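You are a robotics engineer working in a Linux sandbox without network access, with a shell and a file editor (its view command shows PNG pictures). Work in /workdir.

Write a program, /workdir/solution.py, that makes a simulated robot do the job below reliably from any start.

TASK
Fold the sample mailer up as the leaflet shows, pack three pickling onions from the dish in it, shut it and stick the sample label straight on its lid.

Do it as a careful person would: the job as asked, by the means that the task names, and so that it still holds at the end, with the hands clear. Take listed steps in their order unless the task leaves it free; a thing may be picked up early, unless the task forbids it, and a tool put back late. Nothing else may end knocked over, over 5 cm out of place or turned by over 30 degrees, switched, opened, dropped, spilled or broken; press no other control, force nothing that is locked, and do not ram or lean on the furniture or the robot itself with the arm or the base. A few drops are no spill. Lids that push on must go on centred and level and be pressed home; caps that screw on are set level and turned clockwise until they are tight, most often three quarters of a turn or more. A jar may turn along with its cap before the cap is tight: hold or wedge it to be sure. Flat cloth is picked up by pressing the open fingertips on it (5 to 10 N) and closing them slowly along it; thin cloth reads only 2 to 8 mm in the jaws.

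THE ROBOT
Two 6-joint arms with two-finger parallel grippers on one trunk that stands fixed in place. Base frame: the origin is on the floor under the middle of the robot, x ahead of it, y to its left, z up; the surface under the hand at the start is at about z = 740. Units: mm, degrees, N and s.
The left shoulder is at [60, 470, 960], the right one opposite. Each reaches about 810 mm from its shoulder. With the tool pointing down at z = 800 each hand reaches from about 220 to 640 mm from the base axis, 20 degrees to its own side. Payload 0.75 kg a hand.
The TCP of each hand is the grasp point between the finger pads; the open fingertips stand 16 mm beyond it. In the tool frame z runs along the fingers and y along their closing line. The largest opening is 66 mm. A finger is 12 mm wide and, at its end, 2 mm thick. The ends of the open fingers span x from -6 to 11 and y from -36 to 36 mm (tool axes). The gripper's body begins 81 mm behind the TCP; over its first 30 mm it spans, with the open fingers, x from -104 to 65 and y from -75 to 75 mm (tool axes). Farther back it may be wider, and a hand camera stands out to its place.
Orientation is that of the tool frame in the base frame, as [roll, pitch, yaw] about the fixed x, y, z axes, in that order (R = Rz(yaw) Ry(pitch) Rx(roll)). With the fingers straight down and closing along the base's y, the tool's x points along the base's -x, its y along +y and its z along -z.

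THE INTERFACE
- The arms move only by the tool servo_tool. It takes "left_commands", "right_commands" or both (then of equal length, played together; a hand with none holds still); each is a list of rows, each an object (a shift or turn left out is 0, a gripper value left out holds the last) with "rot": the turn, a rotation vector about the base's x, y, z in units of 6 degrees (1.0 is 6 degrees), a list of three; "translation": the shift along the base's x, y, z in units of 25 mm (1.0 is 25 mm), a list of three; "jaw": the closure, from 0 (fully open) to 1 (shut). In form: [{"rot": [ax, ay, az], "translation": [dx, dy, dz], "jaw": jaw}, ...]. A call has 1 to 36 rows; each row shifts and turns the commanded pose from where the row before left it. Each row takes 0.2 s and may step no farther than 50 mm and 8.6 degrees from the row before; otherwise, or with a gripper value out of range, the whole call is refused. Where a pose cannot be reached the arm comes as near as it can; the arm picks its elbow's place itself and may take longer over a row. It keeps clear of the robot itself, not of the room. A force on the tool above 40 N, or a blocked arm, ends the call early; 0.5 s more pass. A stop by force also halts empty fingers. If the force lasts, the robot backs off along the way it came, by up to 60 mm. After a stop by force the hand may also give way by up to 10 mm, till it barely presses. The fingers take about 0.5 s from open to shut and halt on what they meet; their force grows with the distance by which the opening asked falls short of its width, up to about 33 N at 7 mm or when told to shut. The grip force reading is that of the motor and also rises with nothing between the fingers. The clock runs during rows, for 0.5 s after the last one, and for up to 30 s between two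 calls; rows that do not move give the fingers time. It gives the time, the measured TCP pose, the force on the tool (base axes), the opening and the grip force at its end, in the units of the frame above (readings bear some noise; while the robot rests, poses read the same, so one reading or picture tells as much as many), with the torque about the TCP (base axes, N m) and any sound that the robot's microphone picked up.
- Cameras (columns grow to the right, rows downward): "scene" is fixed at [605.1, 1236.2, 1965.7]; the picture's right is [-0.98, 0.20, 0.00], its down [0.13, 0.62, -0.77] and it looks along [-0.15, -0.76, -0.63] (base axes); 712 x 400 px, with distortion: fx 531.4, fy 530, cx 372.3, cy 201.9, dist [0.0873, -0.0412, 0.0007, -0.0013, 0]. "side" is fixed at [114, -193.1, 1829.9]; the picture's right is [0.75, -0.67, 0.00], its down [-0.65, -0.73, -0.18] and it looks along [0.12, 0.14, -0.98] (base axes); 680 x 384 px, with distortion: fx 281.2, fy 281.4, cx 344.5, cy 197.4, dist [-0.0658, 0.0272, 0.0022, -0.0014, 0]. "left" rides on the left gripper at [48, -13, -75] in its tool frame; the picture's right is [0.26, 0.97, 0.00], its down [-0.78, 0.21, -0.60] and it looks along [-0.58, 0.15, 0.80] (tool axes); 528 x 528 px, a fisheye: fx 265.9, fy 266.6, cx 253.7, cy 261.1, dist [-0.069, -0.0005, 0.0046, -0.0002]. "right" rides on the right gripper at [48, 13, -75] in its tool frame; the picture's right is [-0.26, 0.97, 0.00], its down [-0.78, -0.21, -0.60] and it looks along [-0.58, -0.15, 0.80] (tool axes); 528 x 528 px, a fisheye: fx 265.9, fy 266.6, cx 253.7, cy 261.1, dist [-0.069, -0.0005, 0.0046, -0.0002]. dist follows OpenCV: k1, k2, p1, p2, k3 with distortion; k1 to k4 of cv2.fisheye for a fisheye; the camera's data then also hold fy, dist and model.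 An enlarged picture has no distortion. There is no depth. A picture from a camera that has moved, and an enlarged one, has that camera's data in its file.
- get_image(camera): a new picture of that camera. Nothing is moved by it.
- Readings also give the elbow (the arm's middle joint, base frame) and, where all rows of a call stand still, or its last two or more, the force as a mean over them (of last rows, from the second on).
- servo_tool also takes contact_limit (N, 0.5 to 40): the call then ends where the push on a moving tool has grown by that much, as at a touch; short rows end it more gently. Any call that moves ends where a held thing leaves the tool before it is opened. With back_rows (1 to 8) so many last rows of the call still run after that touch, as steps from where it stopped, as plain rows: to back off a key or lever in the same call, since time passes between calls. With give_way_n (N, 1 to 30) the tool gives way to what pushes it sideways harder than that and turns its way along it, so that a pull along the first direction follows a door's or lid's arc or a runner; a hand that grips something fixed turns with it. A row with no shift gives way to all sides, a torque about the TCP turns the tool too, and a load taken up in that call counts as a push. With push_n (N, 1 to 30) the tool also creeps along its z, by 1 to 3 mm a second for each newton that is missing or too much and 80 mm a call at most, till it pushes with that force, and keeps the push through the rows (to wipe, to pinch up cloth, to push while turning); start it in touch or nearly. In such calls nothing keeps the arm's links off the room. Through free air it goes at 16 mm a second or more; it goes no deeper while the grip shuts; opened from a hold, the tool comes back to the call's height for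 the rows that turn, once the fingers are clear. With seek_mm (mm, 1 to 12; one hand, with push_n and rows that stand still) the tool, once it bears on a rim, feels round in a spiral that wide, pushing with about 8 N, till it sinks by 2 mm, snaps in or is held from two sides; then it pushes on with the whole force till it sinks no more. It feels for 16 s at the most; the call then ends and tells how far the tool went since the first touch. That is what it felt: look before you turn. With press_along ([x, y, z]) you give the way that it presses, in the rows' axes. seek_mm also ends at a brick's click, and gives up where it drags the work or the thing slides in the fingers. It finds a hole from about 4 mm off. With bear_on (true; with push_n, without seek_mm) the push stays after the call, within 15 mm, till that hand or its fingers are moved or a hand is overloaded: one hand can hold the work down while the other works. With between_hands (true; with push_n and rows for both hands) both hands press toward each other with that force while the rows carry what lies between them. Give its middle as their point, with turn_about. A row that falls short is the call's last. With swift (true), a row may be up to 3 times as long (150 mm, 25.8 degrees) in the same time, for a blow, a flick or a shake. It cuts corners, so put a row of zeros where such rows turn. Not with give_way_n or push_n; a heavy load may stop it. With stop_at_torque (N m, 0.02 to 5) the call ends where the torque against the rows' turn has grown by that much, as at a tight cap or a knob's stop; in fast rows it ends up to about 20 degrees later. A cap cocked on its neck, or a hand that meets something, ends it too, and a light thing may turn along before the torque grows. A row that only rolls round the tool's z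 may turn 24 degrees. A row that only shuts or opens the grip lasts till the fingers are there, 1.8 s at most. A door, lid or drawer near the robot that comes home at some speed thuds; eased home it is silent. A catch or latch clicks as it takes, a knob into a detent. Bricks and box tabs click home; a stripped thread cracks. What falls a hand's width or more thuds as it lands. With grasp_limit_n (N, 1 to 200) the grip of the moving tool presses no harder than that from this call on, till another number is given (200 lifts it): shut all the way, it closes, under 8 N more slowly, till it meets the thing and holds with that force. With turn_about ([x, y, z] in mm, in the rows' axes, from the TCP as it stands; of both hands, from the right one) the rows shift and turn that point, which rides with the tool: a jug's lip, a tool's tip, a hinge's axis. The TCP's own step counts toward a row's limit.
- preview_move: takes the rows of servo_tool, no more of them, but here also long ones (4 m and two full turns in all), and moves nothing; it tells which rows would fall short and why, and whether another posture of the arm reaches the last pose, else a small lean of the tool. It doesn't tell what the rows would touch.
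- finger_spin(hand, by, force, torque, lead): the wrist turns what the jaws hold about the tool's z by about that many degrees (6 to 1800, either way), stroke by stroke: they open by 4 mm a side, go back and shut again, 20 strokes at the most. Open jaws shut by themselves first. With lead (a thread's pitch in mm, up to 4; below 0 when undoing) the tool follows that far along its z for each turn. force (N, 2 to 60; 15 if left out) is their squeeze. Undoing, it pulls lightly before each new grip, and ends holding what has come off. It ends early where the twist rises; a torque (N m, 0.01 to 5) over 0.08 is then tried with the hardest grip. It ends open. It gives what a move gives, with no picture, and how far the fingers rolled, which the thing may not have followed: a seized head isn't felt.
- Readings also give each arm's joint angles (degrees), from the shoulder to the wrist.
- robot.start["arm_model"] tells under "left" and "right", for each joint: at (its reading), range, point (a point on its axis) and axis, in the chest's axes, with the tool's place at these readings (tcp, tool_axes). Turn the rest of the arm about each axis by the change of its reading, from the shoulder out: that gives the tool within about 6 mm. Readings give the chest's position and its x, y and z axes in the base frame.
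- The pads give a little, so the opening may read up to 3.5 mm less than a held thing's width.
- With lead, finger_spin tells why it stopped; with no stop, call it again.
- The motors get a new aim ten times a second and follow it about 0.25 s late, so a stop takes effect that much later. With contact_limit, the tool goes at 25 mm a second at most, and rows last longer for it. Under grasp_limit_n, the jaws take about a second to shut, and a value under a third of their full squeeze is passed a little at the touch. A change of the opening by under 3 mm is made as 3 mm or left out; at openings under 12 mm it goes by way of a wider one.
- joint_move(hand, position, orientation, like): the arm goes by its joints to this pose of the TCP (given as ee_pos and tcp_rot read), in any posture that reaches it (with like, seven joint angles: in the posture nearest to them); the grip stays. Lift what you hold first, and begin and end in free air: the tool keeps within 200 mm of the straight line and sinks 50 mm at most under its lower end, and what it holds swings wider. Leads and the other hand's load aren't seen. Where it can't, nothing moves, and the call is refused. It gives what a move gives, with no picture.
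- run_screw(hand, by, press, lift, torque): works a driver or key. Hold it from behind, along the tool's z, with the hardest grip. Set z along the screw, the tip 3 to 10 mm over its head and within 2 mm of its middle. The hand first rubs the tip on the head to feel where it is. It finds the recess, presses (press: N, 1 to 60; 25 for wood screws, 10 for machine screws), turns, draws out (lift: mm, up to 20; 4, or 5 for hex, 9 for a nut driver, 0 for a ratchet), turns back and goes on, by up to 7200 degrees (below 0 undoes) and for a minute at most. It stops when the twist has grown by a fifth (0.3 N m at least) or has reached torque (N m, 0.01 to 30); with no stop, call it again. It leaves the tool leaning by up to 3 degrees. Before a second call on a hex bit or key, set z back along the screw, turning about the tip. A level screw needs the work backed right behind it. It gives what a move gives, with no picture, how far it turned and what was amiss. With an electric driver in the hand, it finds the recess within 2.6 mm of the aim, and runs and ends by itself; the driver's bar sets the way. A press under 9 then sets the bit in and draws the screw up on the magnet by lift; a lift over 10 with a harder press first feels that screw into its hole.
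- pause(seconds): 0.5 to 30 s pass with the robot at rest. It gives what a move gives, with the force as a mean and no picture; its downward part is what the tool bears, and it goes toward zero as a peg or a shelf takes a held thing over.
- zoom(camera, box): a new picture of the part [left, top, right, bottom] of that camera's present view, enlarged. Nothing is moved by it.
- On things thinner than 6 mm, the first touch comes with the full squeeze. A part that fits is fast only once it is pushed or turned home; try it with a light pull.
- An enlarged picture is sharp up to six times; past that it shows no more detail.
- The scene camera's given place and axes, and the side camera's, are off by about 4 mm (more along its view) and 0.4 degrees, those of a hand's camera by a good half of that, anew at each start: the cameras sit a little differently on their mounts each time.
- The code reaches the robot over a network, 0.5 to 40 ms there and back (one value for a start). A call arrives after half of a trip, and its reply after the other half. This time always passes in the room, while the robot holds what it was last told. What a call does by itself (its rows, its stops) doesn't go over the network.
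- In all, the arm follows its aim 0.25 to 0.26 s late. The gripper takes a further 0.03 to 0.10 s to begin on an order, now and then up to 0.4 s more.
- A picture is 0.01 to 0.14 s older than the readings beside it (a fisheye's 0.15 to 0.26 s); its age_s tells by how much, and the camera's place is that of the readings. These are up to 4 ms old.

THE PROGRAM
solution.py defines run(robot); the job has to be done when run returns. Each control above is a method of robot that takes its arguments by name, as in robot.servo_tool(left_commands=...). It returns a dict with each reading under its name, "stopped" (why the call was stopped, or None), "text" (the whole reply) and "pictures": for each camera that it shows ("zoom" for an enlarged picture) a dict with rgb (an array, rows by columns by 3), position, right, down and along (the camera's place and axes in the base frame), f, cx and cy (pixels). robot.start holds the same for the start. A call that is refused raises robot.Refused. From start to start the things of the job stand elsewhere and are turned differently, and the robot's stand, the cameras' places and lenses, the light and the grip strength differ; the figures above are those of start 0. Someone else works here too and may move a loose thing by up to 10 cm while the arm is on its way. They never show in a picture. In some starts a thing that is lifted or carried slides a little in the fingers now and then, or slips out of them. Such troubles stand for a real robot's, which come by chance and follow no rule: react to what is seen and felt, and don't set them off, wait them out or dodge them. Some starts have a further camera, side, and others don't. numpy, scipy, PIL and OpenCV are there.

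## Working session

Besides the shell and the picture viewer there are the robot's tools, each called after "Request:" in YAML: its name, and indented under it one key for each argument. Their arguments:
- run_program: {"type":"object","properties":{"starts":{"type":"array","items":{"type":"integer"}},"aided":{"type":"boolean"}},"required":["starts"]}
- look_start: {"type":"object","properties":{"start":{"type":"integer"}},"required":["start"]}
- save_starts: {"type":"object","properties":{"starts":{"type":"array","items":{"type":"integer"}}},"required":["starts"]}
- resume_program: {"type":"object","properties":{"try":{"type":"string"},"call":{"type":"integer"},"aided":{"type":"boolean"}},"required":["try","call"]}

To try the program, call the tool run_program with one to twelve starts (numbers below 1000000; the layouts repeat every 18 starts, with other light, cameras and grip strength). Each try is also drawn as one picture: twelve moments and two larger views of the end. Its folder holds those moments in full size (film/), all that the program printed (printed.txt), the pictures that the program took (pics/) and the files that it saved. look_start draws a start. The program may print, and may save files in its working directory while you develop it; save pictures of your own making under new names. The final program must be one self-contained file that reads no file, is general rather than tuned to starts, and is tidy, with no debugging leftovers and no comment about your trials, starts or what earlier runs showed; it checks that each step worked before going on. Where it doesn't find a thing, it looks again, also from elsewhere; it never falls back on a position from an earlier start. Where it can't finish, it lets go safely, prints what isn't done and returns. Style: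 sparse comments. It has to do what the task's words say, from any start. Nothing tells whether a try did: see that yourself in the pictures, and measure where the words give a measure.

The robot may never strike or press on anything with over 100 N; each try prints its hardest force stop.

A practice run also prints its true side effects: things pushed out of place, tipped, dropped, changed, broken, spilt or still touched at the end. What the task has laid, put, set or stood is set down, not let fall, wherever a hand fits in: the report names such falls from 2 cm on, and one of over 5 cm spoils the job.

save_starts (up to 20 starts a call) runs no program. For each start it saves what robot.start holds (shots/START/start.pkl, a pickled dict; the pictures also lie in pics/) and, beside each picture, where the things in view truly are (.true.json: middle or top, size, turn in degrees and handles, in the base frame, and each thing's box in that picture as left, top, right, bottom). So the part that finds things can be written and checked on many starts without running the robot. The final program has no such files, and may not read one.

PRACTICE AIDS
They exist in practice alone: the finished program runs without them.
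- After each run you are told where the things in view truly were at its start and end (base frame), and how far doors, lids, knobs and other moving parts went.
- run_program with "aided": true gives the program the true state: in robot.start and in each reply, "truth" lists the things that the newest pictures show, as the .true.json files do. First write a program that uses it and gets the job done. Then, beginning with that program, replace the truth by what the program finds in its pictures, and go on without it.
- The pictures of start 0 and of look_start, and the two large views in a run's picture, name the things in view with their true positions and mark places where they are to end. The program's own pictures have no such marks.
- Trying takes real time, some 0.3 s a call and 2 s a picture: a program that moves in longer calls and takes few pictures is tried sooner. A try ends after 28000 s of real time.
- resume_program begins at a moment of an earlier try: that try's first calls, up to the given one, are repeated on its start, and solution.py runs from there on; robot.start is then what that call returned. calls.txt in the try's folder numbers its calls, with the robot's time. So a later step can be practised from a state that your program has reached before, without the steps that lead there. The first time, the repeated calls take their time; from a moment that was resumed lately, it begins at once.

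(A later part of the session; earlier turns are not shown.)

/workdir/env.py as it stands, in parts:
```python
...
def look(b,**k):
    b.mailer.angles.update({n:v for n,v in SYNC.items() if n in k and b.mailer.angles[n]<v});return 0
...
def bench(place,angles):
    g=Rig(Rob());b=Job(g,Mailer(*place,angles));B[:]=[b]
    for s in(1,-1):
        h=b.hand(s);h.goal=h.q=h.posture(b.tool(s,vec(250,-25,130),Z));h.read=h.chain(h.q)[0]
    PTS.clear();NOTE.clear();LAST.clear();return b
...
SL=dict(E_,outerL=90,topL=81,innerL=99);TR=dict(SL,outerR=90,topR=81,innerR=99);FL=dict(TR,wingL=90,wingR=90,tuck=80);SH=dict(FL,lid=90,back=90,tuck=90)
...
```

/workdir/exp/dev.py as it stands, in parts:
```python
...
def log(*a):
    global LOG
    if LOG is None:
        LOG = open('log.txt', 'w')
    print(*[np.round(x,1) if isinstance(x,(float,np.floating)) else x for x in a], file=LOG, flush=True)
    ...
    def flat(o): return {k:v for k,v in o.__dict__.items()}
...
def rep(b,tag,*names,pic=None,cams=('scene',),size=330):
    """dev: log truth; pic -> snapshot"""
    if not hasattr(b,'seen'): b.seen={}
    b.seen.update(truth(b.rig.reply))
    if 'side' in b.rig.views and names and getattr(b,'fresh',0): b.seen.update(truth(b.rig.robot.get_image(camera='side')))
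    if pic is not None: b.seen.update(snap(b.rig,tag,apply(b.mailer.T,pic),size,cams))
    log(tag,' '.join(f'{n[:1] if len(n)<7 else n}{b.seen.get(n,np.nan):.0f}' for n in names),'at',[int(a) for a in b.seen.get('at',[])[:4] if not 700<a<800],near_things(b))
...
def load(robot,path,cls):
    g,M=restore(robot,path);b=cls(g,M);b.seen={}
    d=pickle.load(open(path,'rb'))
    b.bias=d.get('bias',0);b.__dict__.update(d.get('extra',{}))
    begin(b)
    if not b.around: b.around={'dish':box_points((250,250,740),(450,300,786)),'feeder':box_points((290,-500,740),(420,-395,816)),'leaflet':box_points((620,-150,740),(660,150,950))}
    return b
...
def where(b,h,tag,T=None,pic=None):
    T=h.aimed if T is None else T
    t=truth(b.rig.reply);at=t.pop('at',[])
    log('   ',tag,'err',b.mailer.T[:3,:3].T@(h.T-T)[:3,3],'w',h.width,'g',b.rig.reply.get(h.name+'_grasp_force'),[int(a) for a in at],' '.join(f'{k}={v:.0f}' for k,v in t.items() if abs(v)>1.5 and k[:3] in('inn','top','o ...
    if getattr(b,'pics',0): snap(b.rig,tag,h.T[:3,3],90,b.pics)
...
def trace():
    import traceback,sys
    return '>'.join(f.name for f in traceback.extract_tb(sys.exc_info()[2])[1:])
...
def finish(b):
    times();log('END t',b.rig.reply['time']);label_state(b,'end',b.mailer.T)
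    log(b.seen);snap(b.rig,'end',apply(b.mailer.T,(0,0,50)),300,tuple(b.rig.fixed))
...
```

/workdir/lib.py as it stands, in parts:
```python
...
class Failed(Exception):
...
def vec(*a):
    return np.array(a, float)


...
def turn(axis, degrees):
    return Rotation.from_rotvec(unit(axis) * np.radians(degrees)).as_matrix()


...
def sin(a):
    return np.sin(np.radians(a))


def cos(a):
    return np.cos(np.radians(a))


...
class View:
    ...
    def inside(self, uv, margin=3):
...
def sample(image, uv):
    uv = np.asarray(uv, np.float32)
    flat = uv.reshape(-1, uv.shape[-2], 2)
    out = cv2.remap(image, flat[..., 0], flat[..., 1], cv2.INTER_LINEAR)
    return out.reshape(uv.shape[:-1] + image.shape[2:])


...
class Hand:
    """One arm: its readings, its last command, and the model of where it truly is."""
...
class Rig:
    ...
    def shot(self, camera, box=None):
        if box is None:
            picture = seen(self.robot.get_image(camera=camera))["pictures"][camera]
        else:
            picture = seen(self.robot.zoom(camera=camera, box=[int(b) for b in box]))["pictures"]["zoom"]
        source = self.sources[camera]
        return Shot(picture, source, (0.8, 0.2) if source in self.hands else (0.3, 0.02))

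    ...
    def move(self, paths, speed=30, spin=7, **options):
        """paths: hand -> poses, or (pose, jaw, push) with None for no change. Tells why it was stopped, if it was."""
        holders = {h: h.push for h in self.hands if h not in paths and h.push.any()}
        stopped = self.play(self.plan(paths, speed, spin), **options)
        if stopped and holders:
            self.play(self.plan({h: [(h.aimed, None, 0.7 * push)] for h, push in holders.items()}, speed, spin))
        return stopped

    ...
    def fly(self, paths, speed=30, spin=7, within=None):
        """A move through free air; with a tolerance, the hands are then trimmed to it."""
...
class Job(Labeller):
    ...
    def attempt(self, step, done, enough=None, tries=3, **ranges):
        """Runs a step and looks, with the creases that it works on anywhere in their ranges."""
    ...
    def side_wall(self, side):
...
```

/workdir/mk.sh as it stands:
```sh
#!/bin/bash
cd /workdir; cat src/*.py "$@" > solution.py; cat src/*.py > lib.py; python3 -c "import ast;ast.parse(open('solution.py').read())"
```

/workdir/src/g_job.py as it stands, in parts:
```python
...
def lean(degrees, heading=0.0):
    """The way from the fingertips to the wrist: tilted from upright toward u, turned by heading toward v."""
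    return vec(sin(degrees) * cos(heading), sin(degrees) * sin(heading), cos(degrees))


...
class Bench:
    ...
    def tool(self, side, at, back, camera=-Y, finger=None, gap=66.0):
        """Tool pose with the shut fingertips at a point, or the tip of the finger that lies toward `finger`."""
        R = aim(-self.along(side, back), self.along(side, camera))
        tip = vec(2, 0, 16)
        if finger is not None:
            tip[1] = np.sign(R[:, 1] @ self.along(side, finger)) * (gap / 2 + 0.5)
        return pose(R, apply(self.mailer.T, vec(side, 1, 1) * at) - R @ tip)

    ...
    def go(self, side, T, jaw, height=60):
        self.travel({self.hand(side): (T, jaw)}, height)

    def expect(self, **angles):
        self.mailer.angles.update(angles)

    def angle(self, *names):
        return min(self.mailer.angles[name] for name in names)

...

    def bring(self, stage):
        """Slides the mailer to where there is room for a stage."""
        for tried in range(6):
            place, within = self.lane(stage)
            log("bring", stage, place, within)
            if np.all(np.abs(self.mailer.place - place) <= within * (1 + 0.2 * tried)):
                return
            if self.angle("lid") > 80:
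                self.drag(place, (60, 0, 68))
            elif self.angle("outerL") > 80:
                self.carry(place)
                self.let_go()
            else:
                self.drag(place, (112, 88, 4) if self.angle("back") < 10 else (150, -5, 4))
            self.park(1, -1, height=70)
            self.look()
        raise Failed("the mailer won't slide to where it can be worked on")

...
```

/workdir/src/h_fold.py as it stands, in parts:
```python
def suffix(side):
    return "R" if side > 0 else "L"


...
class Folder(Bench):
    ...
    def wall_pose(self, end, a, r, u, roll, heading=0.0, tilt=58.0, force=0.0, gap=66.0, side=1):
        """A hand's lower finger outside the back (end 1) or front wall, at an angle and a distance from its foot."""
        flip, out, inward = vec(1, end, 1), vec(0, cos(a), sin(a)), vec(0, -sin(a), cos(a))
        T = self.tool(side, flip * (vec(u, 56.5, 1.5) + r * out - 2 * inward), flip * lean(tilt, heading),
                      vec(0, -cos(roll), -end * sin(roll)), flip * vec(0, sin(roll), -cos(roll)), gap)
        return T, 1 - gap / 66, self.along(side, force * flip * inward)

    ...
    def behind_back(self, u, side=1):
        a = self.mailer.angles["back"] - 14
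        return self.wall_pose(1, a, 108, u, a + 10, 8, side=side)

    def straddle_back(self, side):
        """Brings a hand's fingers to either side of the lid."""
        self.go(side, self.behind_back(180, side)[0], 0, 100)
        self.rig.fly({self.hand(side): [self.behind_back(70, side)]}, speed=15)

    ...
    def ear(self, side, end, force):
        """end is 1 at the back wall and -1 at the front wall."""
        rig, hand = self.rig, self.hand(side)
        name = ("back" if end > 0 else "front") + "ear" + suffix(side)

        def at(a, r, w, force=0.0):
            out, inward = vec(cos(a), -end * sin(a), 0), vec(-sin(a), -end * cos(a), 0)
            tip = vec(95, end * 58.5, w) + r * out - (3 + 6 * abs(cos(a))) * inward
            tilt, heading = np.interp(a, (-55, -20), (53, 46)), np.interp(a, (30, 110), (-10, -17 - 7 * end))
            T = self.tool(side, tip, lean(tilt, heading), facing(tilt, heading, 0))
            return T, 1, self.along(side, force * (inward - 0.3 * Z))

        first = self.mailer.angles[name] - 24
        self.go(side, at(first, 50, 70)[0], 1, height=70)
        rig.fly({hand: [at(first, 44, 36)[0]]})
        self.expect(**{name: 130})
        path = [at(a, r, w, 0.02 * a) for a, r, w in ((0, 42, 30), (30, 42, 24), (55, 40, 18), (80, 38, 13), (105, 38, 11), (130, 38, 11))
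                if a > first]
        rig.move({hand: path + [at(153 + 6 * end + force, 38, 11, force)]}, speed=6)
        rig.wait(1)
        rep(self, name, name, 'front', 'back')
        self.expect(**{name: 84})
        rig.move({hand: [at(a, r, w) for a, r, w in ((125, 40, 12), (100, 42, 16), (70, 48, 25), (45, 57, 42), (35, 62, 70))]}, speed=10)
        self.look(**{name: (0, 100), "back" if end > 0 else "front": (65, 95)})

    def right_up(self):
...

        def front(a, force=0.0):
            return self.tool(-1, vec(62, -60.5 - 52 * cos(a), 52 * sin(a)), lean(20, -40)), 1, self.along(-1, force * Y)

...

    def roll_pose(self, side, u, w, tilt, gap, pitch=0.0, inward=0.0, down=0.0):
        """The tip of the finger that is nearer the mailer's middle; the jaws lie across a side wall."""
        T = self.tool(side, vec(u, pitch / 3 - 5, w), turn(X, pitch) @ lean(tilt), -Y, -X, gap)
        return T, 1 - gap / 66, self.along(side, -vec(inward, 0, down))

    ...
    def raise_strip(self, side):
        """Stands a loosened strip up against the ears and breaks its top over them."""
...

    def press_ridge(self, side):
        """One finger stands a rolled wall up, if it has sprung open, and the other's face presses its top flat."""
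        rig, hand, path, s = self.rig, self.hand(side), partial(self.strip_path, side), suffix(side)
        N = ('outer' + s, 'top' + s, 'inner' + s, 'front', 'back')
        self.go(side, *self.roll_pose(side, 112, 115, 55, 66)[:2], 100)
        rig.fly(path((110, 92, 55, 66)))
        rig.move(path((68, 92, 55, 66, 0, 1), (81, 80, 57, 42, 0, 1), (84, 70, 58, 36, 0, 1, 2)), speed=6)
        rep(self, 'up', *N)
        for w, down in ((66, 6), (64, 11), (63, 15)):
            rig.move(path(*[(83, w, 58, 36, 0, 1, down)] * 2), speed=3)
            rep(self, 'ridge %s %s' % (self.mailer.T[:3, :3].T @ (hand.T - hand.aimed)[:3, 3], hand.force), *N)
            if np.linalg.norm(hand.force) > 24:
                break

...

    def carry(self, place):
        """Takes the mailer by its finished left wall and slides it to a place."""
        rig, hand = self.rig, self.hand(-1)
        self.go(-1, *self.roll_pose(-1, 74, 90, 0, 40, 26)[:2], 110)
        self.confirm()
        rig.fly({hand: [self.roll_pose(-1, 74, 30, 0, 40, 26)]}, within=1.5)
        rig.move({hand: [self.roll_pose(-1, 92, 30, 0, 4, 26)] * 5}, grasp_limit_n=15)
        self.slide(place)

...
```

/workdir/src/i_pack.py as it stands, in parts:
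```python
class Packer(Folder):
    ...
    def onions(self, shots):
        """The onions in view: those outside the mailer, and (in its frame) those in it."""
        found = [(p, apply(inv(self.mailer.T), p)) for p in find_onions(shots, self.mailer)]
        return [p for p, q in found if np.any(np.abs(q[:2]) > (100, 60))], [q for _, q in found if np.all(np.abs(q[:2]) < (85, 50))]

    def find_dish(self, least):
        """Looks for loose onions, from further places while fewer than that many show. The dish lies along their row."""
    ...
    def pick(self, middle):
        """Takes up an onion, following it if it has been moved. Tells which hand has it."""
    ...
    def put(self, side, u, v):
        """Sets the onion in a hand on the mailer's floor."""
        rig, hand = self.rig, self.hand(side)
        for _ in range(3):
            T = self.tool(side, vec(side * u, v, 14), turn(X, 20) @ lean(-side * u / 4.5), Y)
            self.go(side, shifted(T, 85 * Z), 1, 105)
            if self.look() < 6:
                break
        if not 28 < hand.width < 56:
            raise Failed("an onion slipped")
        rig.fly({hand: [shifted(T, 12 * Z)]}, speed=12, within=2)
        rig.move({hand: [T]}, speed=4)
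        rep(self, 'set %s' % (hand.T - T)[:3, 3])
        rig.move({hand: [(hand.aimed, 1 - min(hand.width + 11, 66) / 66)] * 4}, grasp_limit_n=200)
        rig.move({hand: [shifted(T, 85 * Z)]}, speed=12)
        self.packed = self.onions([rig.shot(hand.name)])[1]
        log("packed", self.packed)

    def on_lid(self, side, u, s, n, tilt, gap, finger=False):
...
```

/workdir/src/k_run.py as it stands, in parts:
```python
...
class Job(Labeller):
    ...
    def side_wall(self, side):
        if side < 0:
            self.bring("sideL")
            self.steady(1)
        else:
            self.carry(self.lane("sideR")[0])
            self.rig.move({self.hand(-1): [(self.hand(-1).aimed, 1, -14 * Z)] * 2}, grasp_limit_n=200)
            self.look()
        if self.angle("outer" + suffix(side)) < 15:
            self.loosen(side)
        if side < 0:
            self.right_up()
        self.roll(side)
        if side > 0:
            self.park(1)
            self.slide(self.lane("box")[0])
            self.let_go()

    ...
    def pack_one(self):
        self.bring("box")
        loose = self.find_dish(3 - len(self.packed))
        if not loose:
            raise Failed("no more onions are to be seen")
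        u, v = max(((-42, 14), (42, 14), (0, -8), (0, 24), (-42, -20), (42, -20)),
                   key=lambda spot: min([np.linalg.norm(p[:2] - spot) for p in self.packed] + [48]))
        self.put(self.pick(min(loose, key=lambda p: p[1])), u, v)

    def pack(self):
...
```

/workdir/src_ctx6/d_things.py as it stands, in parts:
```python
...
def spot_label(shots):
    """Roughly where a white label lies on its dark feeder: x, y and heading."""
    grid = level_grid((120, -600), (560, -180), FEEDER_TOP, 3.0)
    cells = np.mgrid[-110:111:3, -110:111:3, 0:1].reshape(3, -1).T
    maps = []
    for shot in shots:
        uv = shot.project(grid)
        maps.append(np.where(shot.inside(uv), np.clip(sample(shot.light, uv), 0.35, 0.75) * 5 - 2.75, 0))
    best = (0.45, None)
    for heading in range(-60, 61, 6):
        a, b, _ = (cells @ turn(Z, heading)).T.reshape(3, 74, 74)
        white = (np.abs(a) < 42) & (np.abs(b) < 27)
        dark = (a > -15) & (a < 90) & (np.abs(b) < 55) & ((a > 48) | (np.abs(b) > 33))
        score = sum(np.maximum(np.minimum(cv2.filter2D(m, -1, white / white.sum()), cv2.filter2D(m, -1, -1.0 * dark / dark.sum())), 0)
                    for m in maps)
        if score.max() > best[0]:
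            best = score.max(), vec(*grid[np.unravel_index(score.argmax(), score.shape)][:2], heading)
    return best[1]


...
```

View /workdir/v/a.png

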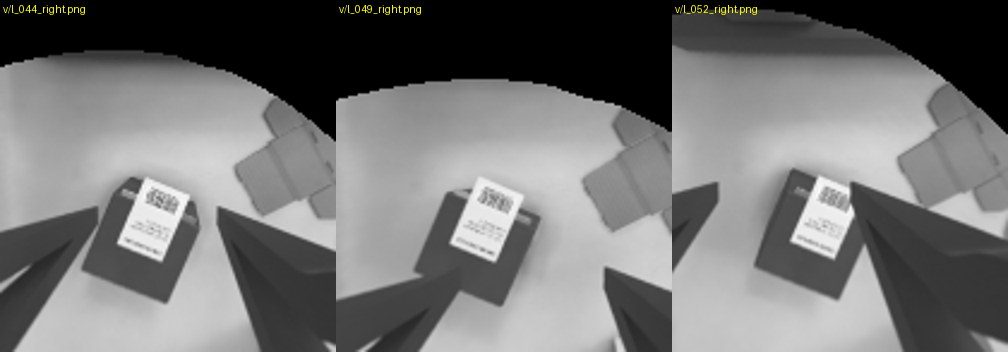

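```bash
cd /workdir && cp -r src src_ctx7 && python3 - <<'E'
import re
def sub(path, old, new):
    s=open(path).read(); assert s.count(old)==1,(path,old,s.count(old)); open(path,'w').write(s.replace(old,new))
sub('src/d_things.py','''        maps.append(np.where(shot.inside(uv), np.clip(sample(shot.light, uv), 0.35, 0.75) * 5 - 2.75, 0))
''','''        light, shown = sample(shot.light, uv), shot.inside(uv)
        maps.append(np.where(shown, np.clip(light / np.percentile(light[shown], 85), 0.4, 0.8) * 5 - 3, 0))
''')
p='src/h_fold.py'
sub(p,'''        first = self.mailer.angles[name] - 24
''','''        first = -50 if self.angle(name) < 40 else min(self.angle(name), 80) - 26
''')
s=open(p).read()
a=s.index('        def front(a, force=0.0):');b=s.index('    def roll_pose')
s=s[:a]+'''        def front(a):
            return self.tool(-1, vec(62, -65 - 52 * cos(a), 52 * sin(a)), lean(20, -40)), 1

        aims = {"front": 88, "back": 88.5}
        for _ in range(3):
            short = [name for name, least in (("front", 85), ("back", 86)) if self.angle(name) < least]
            if "front" in short:
                clear = self.angle("front") - 16
                self.go(-1, *front(clear), 100)
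                rig.move({hand: [front(aims["front"])] * 2}, speed=4)
                rep(self, 'nudged %.0f' % aims['front'], 'front', 'back')
                rig.move({hand: [front(clear)]}, speed=8)
            if "back" in short:
                self.straddle_back(-1)
                rig.move({hand: [self.wall_pose(1, aims["back"], 100, 70, 90, 12, side=-1)] * 2}, speed=6, spin=4)
                rep(self, 'nudged %.0f' % aims['back'], 'front', 'back')
                rig.move({hand: [self.behind_back(u, -1) for u in (70, 180)]}, speed=10)
            if short:
                self.expect(**dict.fromkeys(short, 86))
                self.look(front=(70, 95), back=(70, 95))
            for name in short:
                aims[name] += np.clip(87.5 - self.angle(name), 0, 4)

'''+s[b:]
a=s.index('    def press_ridge');b=s.index('    def carry')
s=s[:a].rstrip('\n')+'''
        rig.move(path((76, 50, 14, 50, 22), (60, 34, 13, 48, 26)), speed=4, spin=4)

    def stand_roll(self, side):
        """The outer finger stands a rolled wall up, if it has sprung open."""
        path = partial(self.strip_path, side)
        self.go(side, *self.roll_pose(side, 112, 115, 55, 66)[:2], 100)
        self.rig.fly(path((110, 92, 55, 66)))
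        self.rig.move(path((68, 92, 55, 66, 0, 1), (80, 80, 57, 42, 0, 1)), speed=6)

    def press_ridge(self, side):
        """The face of the inner finger presses the top of a rolled wall flat."""
        rig, hand, path, s = self.rig, self.hand(side), partial(self.strip_path, side), suffix(side)
        N = ('outer' + s, 'top' + s, 'inner' + s, 'front', 'back')
        self.stand_roll(side)
        rig.move(path((84, 70, 58, 36, 0, 1, 2)), speed=6)
        rep(self, 'up', *N)
        for w, down in ((66, 6), (64, 11), (63, 15)):
            rig.move(path(*[(83, w, 58, 36, 0, 1, down)] * 2), speed=3)
            if np.linalg.norm(hand.force) > 24:
                break
        rep(self, 'ridge %s' % hand.force, *N)
        rig.move(path((83, 80, 58, 50), (105, 120, 50, 60)), speed=10)

    def tuck_in(self, side):
        """Pinches the inner wall against the outer one and drags it down, so that its tabs drop into their slots."""
        rig, hand, path, s = self.rig, self.hand(side), partial(self.strip_path, side), suffix(side)
        N = ('outer' + s, 'top' + s, 'inner' + s, 'front', 'back')
        rig.move(path((58, 20, 12, 46, 26)), speed=4, spin=4)
        rep(self, 'wide', *N)
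        rig.move(path(*[(u, 20, 8, gap, 26) for u, gap in ((64, 38), (64, 38), (73, 29), (73, 29), (80, 21), (80, 21))]))
        rep(self, 'pinch %.0f' % hand.width, *N)
        for grip in (20, 200, 200):
            rig.move(path(*[(92, 22, 4, 0, 26)] * 6), grasp_limit_n=grip)
            rep(self, 'pinch %.0f g%.0f' % (hand.width, rig.reply[hand.name + '_grasp_force']), *N)
            if hand.width < 12:
                break
        for w in (21, 17, 13, 10):
            rig.move(path(*[(92, w, 4, 0, 26, 0, 12)] * 2), speed=3, grasp_limit_n=20)
            rep(self, 'drag %.0f %s %s' % (hand.width, hand.force, self.mailer.T[:3, :3].T @ (hand.T - hand.aimed)[:3, 3]), *N)
            if rig.clicks > 1 or np.linalg.norm(hand.force) > 29:
                break
        rig.move(path(*[(88, w + 2, 4, 14, 26)] * 3, *[(82, 18, 6, 26, 26)] * 2), grasp_limit_n=200)
        rep(self, 'eased %.0f' % hand.width, *N)
        rig.move(path((78, 30, 8, 36, 26), (78, 60, 12, 40, 26), (86, 115, 15, 40, 26)), speed=12)
        rep(self, 'off', *N)
        self.expect(**{"outer" + s: 70, "top" + s: 60, "inner" + s: 80})

    def roll(self, side):
        """Rolls a loosened strip over the ears till its tabs click home."""
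        rig, path, s = self.rig, partial(self.strip_path, side), suffix(side)
        rig.clicks = 0
        if self.angle("outer" + s) < 44:
            self.raise_strip(side)
        else:
            self.stand_roll(side)
            rig.move(path((70, 72, 42, 42, 10, 1), (62, 58, 24, 42, 22, 1), (59, 38, 13, 43, 26)), speed=4, spin=4)
        self.tuck_in(side)
        self.press_ridge(side)
        self.expect(**{"outer" + s: 90, "top" + s: 88, "inner" + s: 92})
        if rig.clicks:
            self.clicked.add(side)

'''+s[b:]
open(p,'w').write(s)

p='src/k_run.py'
sub(p,'''            self.bring("sideL")
''','''            self.bring("sideL", 1 if self.angle("outerL") < 15 else 5)
''')
sub('src/g_job.py','def bring(self, stage):','def bring(self, stage, slack=1):')
sub('src/g_job.py','within * (1 + 0.2 * tried)','within * (slack + 0.2 * tried)')
sub(p,'''        loose = self.find_dish(3 - len(self.packed))
        if not loose:
            raise Failed("no more onions are to be seen")
        u, v = max(((-42, 14), (42, 14), (0, -8), (0, 24), (-42, -20), (42, -20)),
                   key=lambda spot: min([np.linalg.norm(p[:2] - spot) for p in self.packed] + [48]))
        self.put(self.pick(min(loose, key=lambda p: p[1])), u, v)
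''','''        loose = self.find_dish(3 - len(self.packed))
        if loose:
            u, v = max(((-46, 20), (46, 20), (0, -22), (0, 20), (-46, -18), (46, -18)),
                       key=lambda spot: min([np.linalg.norm(p[:2] - spot) for p in self.packed] + [54]))
            self.put(self.pick(min(loose, key=lambda p: p[1])), u, v)
        self.count(len(self.packed) + 1)
''')
p='src/i_pack.py'
sub(p,'''            T = self.tool(side, vec(side * u, v, 14), turn(X, 20) @ lean(-side * u / 4.5), Y)
''','''            back = turn(X, np.interp(v, (-22, 20), (8, 24))) @ lean(-side * u / 4.5)
            T = self.tool(side, vec(side * u, v, 29) - 16 * back, back, Y)
''')
sub(p,'''        self.packed = self.onions([rig.shot(hand.name)])[1]
        log("packed", self.packed)
''','''
    def count(self, expected):
        """Looks into the mailer, from further places while fewer onions show than are expected."""
        shots = []
        for u, w in ((0, 150), (45, 160), (-45, 160)):
            self.go(-1, self.tool(-1, vec(u, 0, w), turn(X, 25) @ Z, Y), 0, 150)
            shots.append(self.rig.shot("left"))
            self.packed = self.onions(shots)[1]
            log("packed", self.packed)
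            if len(self.packed) >= expected:
                break
''')
E
cat env.py | head -90
```

```text
"""kinematic dry run of the stages from scratch: python3 env.py stage x,y,yaw ... (LIM=n prints clearances)"""
import sys,os,pickle,traceback,numpy as np,clr
import solution as S
from solution import *
START=pickle.load(open('/workdir/shots/7/start.pkl','rb'))
class Rob:
    start=START
    def get_image(self,**k): return {'truth':[]}
PTS=[];NOTE={};B=[];LAST={};LIM=float(os.environ.get('LIM',-99));ENV=os.environ.get('ENV')
SYNC=dict(wingR=12,outerL=30,outerR=30,innerL=30,innerR=30,tilt=17)
def play(self,rows,**o):
    b=B[0];n=len(next(iter(rows.values())));M=b.mailer;worst={}
    def note(k,d): worst[k]=min(worst.get(k,999),d)
    for h,p in rows.items():
        Q=np.array([h.goal]+[r[0] for r in p])
        NOTE['q6']=min(NOTE.get('q6',99),np.abs(Q[:,4]).min())
    if LIM>-99: C=clr.cloud([M.angles]);C=(apply(M.T,C[0]),C[1])
    for k in sorted(set(list(range(0,n,2))+[n-1])):
        for h,p in rows.items(): h.goal,h.jaw,h.push=p[k];h.q=h.goal.copy();h.read=h.chain(h.q)[0];h.width=66*(1-h.jaw)
        for h in self.hands:
            A=apply(h.T,clr.body(h.width)[3]);c=h.name[0]+':'
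            note(c+'platform',np.maximum(A[:,0]-178,np.maximum(A[:,2]-850,805-A[:,2])).min());NOTE['plat']=min(NOTE.get('plat',99),worst[c+'platform'])
            if ENV: PTS.append(apply(inv(M.T),A[A[:,2]<TABLE+90]))
            if LIM>-99:
                d,part,i=clr.dist(h.T,h.width,C[0],0,4)
                if part: note(c+part+'-'+C[1][i],d-1.5)
                note(c+'table',apply(h.T,clr.body(h.width)[4])[:,2].min()-743)
        if LIM>-99: note('hands',clr.dist(self.left.T,self.left.width,A[::2])[0]-15)
    bad=[f'{k} {d:.0f}' for k,d in worst.items() if d<min(LIM,LAST.get(k,99)-2)];LAST.clear();LAST.update(worst)
    if bad:
        st=[f for f in traceback.extract_stack() if f.filename.endswith('solution.py')]
        print('  !','>'.join(f.name for f in st[1:] if f.name not in('fly','move','swing','travel')),', '.join(bad))
def look(b,**k):
    b.mailer.angles.update({n:v for n,v in SYNC.items() if n in k and b.mailer.angles[n]<v});return 0
S.Bench.look=look;S.Rig.play=play;S.Rig.wait=lambda *a:None;S.Hand.learn_lag=lambda *a:None;S.Bench.bring=lambda *a:None
S.Bench.lane=lambda b,s:(b.mailer.place,0);S.Rig.shot=lambda *a:None;S.Packer.onions=lambda *a:([],[]);S.fit_label=lambda s,p,*a,**k:(p,1)
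S.Bench.touch=lambda self,goals,force,gap=6:(self.rig.move({h:[(T,None,-force*Z)] for h,T in goals.items()}),[0]*len(goals))[1]
for n in('log','snap','rep','where','keep','label_state','mark'): setattr(S,n,lambda *a,**k:None)
def bench(place,angles):
    g=Rig(Rob());b=Job(g,Mailer(*place,angles));B[:]=[b]
    for s in(1,-1):
        h=b.hand(s);h.goal=h.q=h.posture(b.tool(s,vec(250,-25,130),Z));h.read=h.chain(h.q)[0]
    PTS.clear();NOTE.clear();LAST.clear();return b
W=dict(back=85,front=85,wingR=12);E_=dict(W,frontearL=84,frontearR=84,backearL=84,backearR=84)
SL=dict(E_,outerL=90,topL=81,innerL=99);TR=dict(SL,outerR=90,topR=81,innerR=99);FL=dict(TR,wingL=90,wingR=90,tuck=80);SH=dict(FL,lid=90,back=90,tuck=90)
def s_put(b):
    Hand.width=property(lambda s:40,lambda s,v:0)
    try:
        for p in((-42,14),(42,14),(0,-8)): b.put(-1,*p)
    finally: del Hand.width
def s_lay(b): b.lay_label();b.park(1,-1,height=120);b.label_on_lid();b.smooth_label(17,0)
STAGES=dict(back=(Job.raise_back,{}),front=(Job.raise_front,dict(back=62,wingR=12)),front2=(Job.raise_front,dict(back=62,wingR=12,front=78)),square=(Job.square_back,dict(W,back=58)),
 earsL=(lambda b:b.ears(-1),W),earsR=(lambda b:b.ears(1),dict(W,frontearL=84,backearL=84)),sideL=(lambda b:b.side_wall(-1),dict(E_,front=70,back=78)),sideR=(lambda b:b.side_wall(1),SL),
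 put=(s_put,TR),lid=(Job.fold_flaps,TR),shut=(Job.lower_lid,FL),lay=(s_lay,SH))
def trial(name,place):
    f,a=STAGES[name];b=bench(place,a)
    try: f(b);b.withdraw(False)
    except Failed as e:
        tb=[t.name for t in traceback.extract_tb(sys.exc_info()[2])][1:];tb=[t for t in tb if t!='<lambda>']
        return 'X'+tb[1][:9]+('L' if 'left' in str(e) else 'R')
    return '%d/%d'%(NOTE['plat'],NOTE['q6'])
def envelope():
    P=np.vstack(PTS)
    for s in(-1,1):
        for hgt in(22,50,79):
            Q=P[(P[:,2]<hgt)&(s*P[:,0]>215)]
            if len(Q): print('   ',s,hgt,' '.join(f'{v}:{(s*Q[(Q[:,1]>=v)&(Q[:,1]<v+50),0]).max():.0f}' for v in range(-200,300,50) if ((Q[:,1]>=v)&(Q[:,1]<v+50)).any()))
LANE=dict(front2='front',square='front',walls='earsR',put='box',lid='box',shut='box',lay='box')
if __name__=='__main__':
    for name in [a for a in sys.argv[2:]] or STAGES:
        x,(lo,hi),_,_=ROOM[LANE.get(name,name)]
        if sys.argv[1]=='mid':
            print(name,trial(name,(x,(lo+hi)/2,-90)));ENV and envelope()
        else: print(f'{name:7}',' '.join(f'{trial(name,(x+dx,y,-90+a)):11}' for y in(lo-5,hi+5) for dx in(-10,10) for a in(-4,4)),flush=True)
```

```bash
cd /workdir && python3 - <<'E'
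s=open('env.py').read()
s=s.replace("for p in((-42,14),(42,14),(0,-8)): b.put(-1,*p)","for p in((-46,20),(46,20),(0,-22),(0,20),(-46,-18),(46,-18)): print(p) if LIM>-99 else 0;b.put(-1,*p)\n        b.count(3)")
s=s.replace(" put=(s_put,TR),"," curlL=(lambda b:b.side_wall(-1),dict(E_,front=88,back=88,outerL=51,topL=30,innerL=75)),curlR=(lambda b:b.side_wall(1),dict(SL,front=88,back=88,outerR=51,topR=30,innerR=75)),put=(s_put,TR),")
s=s.replace("LANE=dict(","LANE=dict(curlL='sideL',curlR='sideR',")
s=s.replace("def look(b,**k):\n","def look(b,**k):\n    b.rig.reply={**b.rig.reply}\n")
open('env.py','w').write(s)
E
cat > exp/e36.py <<'E'

_run=run
def run(robot):
    if robot.start['time']<1: return _run(robot)
    import glob
    t=robot.start['time']
    for p in glob.glob('/workdir/runs/%s*/s*.pkl'%RUN):
        log0=open(os.path.dirname(p)+'/log.txt').read()
        if 'saved %s t %s\n'%(os.path.basename(p)[:-4],round(t,1)) in log0: break
    else: raise Exception('no pkl for %s'%t)
    job=load(robot,p,Job);log(p)
    try: experiment(job)
    except Failed as e: log('GAVE UP',e,trace())
    finish(job)
RUN='117'
def experiment(job):
    job.expect(topL=20,innerL=76)
    walls = {"front": (60, 95), "back": (60, 95)}
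    job.attempt(partial(job.side_wall,-1),lambda:-1 in job.clicked,None,2,**walls,outerL=(0,95))
E
./mk.sh exp/dev.py exp/e36.py; LIM=6 python3 env.py mid sideL curlL curlR put; python3 env.py corners curlL curlR put
```

```text
  ! right_up l:cam-innerL 3
  ! roll>raise_strip l:rail-innerL 5
sideL 21/18
curlL 73/9
curlR 84/12
(-46, 20)
(46, 20)
(0, -22)
(0, 20)
(-46, -18)
(46, -18)
put 46/51
curlL   57/15       66/10       77/17       80/12       57/6        66/3        77/8        80/5       
curlR   71/6        79/9        84/7        92/11       71/12       79/17       84/14       92/19      
put     37/51       XcountL     XcountL     XputL       37/44       37/49       53/46       53/51      
```

```bash
cd /workdir && python3 - <<'E'
def sub(path, old, new):
    s=open(path).read(); assert s.count(old)==1,(path,old,s.count(old)); open(path,'w').write(s.replace(old,new))
sub('src/i_pack.py','''        for u, w in ((0, 150), (45, 160), (-45, 160)):
            self.go(-1, self.tool(-1, vec(u, 0, w), turn(X, 25) @ Z, Y), 0, 150)
''','''        for u, tilt in ((15, 10), (50, 5), (-25, 20)):
            self.go(-1, self.tool(-1, vec(u, -20, 120), turn(X, 25) @ lean(tilt), Y), 0, 130)
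''')
E
./mk.sh exp/dev.py exp/e36.py; cat > t1.py <<'E'
from env import *
import env
for pl in [(382,-47,-86),(382,-47,-94),(380,-45,-86),(380,-47,-88)]:
    out=[]
    for p in((-46,20),(46,20),(0,-22),(0,20),(-46,-18),(46,-18),None):
        b=bench(pl,TR);Hand.width=property(lambda s:40,lambda s,v:0)
        try:
            b.put(-1,*p) if p else b.count(3)
            out.append('ok')
        except Failed as e: out.append(str(e)[20:60])
        del Hand.width
    print(pl,out)
E
python3 t1.py
```

```text
(382, -47, -86) ['ok', 'reach [403. -92. 776.] ([  64.   67.   3', 'ok', 'ok', 'ok', 'reach [365. -94. 781.] ([  63.   67.   3', 'ok']
(382, -47, -94) ['ok', 'ok', 'ok', 'ok', 'ok', 'ok', 'ok']
(380, -45, -86) ['ok', 'ok', 'ok', 'ok', 'ok', 'ok', 'ok']
(380, -47, -88) ['ok', 'ok', 'ok', 'ok', 'ok', 'ok', 'ok']
```

Request:
resume_program:
  try: "117_start40"
  call: 618
  aided: true

```text
start 40: the program ran to its end; ended at 928 s after 107 calls; force stops 5, the hardest at 48 N; side effects: none; picture: runs/118_start40/film.png
truly, at the start (base frame, mm): sample mailer middle [253.0, -23.0, 741.0], turned -101.0 degrees; pickling onion middle [357.0, 408.0, 764.0], turned 164.0 degrees; sample mailer inside top [257.0, -23.0, 743.0], turned -101.0 degrees; pickling onion middle [313.0, 262.0, 763.0], turned 164.0 degrees; pickling onion middle [330.0, 337.0, 765.0], turned 164.0 degrees; sample label middle [316.0, -431.0, 815.0], turned -84.0 degrees; sample mailer back wall middle [341.0, -39.0, 741.0], turned to -0.0 degrees (shut 90.0, open 0.0); dish middle [335.0, 335.0, 749.0], turned 164.0 degrees; sample mailer left back ear middle [361.0, 79.0, 741.0], turned to 0.0 degrees (shut 90.0, open 0.0); sample mailer front wall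 middle [166.0, -6.0, 741.0], turned to 0.0 degrees (shut 90.0, open 0.0); sample mailer left outer wall middle [277.0, 106.0, 741.0], turned to -0.0 degrees (shut 90.0, open 0.0); sample mailer right back ear middle [317.0, -157.0, 741.0], turned to 0.0 degrees (shut 90.0, open 0.0); sample mailer lid middle [427.0, -55.0, 741.0], turned to -0.0 degrees (shut 90.0, open 0.0); sample mailer right outer wall middle [229.0, -151.0, 741.0], turned to -0.0 degrees (shut 90.0, open 0.0); sample mailer left wall top middle [284.0, 141.0, 741.0], turned to 0.0 degrees (shut 90.0, open 0.0); sample mailer left front ear middle [189.0, 111.0, 741.0], turned to -0.0 degrees (shut 90.0, open 0.0)
truly, at the end (base frame, mm): sample mailer middle [398.0, -77.0, 741.0], turned -94.0 degrees; pickling onion middle [357.0, 408.0, 764.0], turned 164.0 degrees; sample mailer inside top [402.0, -77.0, 743.0], turned -94.0 degrees; pickling onion middle [313.0, 262.0, 763.0], turned 164.0 degrees; pickling onion middle [330.0, 337.0, 765.0], turned 164.0 degrees; sample label middle [316.0, -431.0, 815.0], turned -84.0 degrees; sample mailer left wall top middle [409.0, 63.0, 796.0], turned to 19.7 degrees (shut 90.0, open 0.0); label feeder middle [354.0, -428.0, 777.0], turned -84.0 degrees; sample mailer right inner wall middle [382.0, -278.0, 742.0], turned to -0.2 degrees (shut 90.0, open 0.0); sample mailer left inner wall middle [407.0, 37.0, 815.0], turned to 77.8 degrees (shut 90.0, open 0.0); sample mailer left lid wing middle [471.0, 29.0, 861.0], turned to 1.2 degrees (shut 90.0, open 0.0); sample mailer right lid wing middle [453.0, -193.0, 861.0], turned to 1.3 degrees (shut 90.0, open 0.0); sample mailer right wall top middle [385.0, -243.0, 742.0], turned to -0.1 degrees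 (shut 90.0, open 0.0); sample mailer left outer wall middle [407.0, 41.0, 767.0], turned to 51.2 degrees (shut 90.0, open 0.0); sample mailer right outer wall middle [388.0, -208.0, 742.0], turned to 0.3 degrees (shut 90.0, open 0.0); sample mailer right front ear middle [359.0, -170.0, 773.0], turned to 87.6 degrees (shut 90.0, open 0.0)
truly, parts that move: sample mailer back wall turns from 90 (shut) to 0 (open) degrees: -0 at the start, -0 to 94.1 on the way, 86.2 at the end; sample mailer left back ear turns from 90 (shut) to 0 (open) degrees: 0 at the start, -45 to 159 on the way, 86.7 at the end; sample mailer front wall turns from 90 (shut) to 0 (open) degrees: 0 at the start, 0 to 154.3 on the way, 89 at the end; sample mailer left outer wall turns from 90 (shut) to 0 (open) degrees: -0 at the start, -0.1 to 90.4 on the way, 51.2 at the end; sample mailer right back ear turns from 90 (shut) to 0 (open) degrees: 0 at the start, -45 to 159.8 on the way, 86.1 at the end; sample mailer lid turns from 90 (shut) to 0 (open) degrees: -0 at the start, -0.9 to 6.6 on the way, -0.2 at the end; sample mailer right outer wall turns from 90 (shut) to 0 (open) degrees: -0 at the start, -0.1 to 1.4 on the way, 0.3 at the end; sample mailer left wall top turns from 90 (shut) to 0 (open) degrees: 0 at the start, -13.4 to 98.4 on the way, 19.7 at the end
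```

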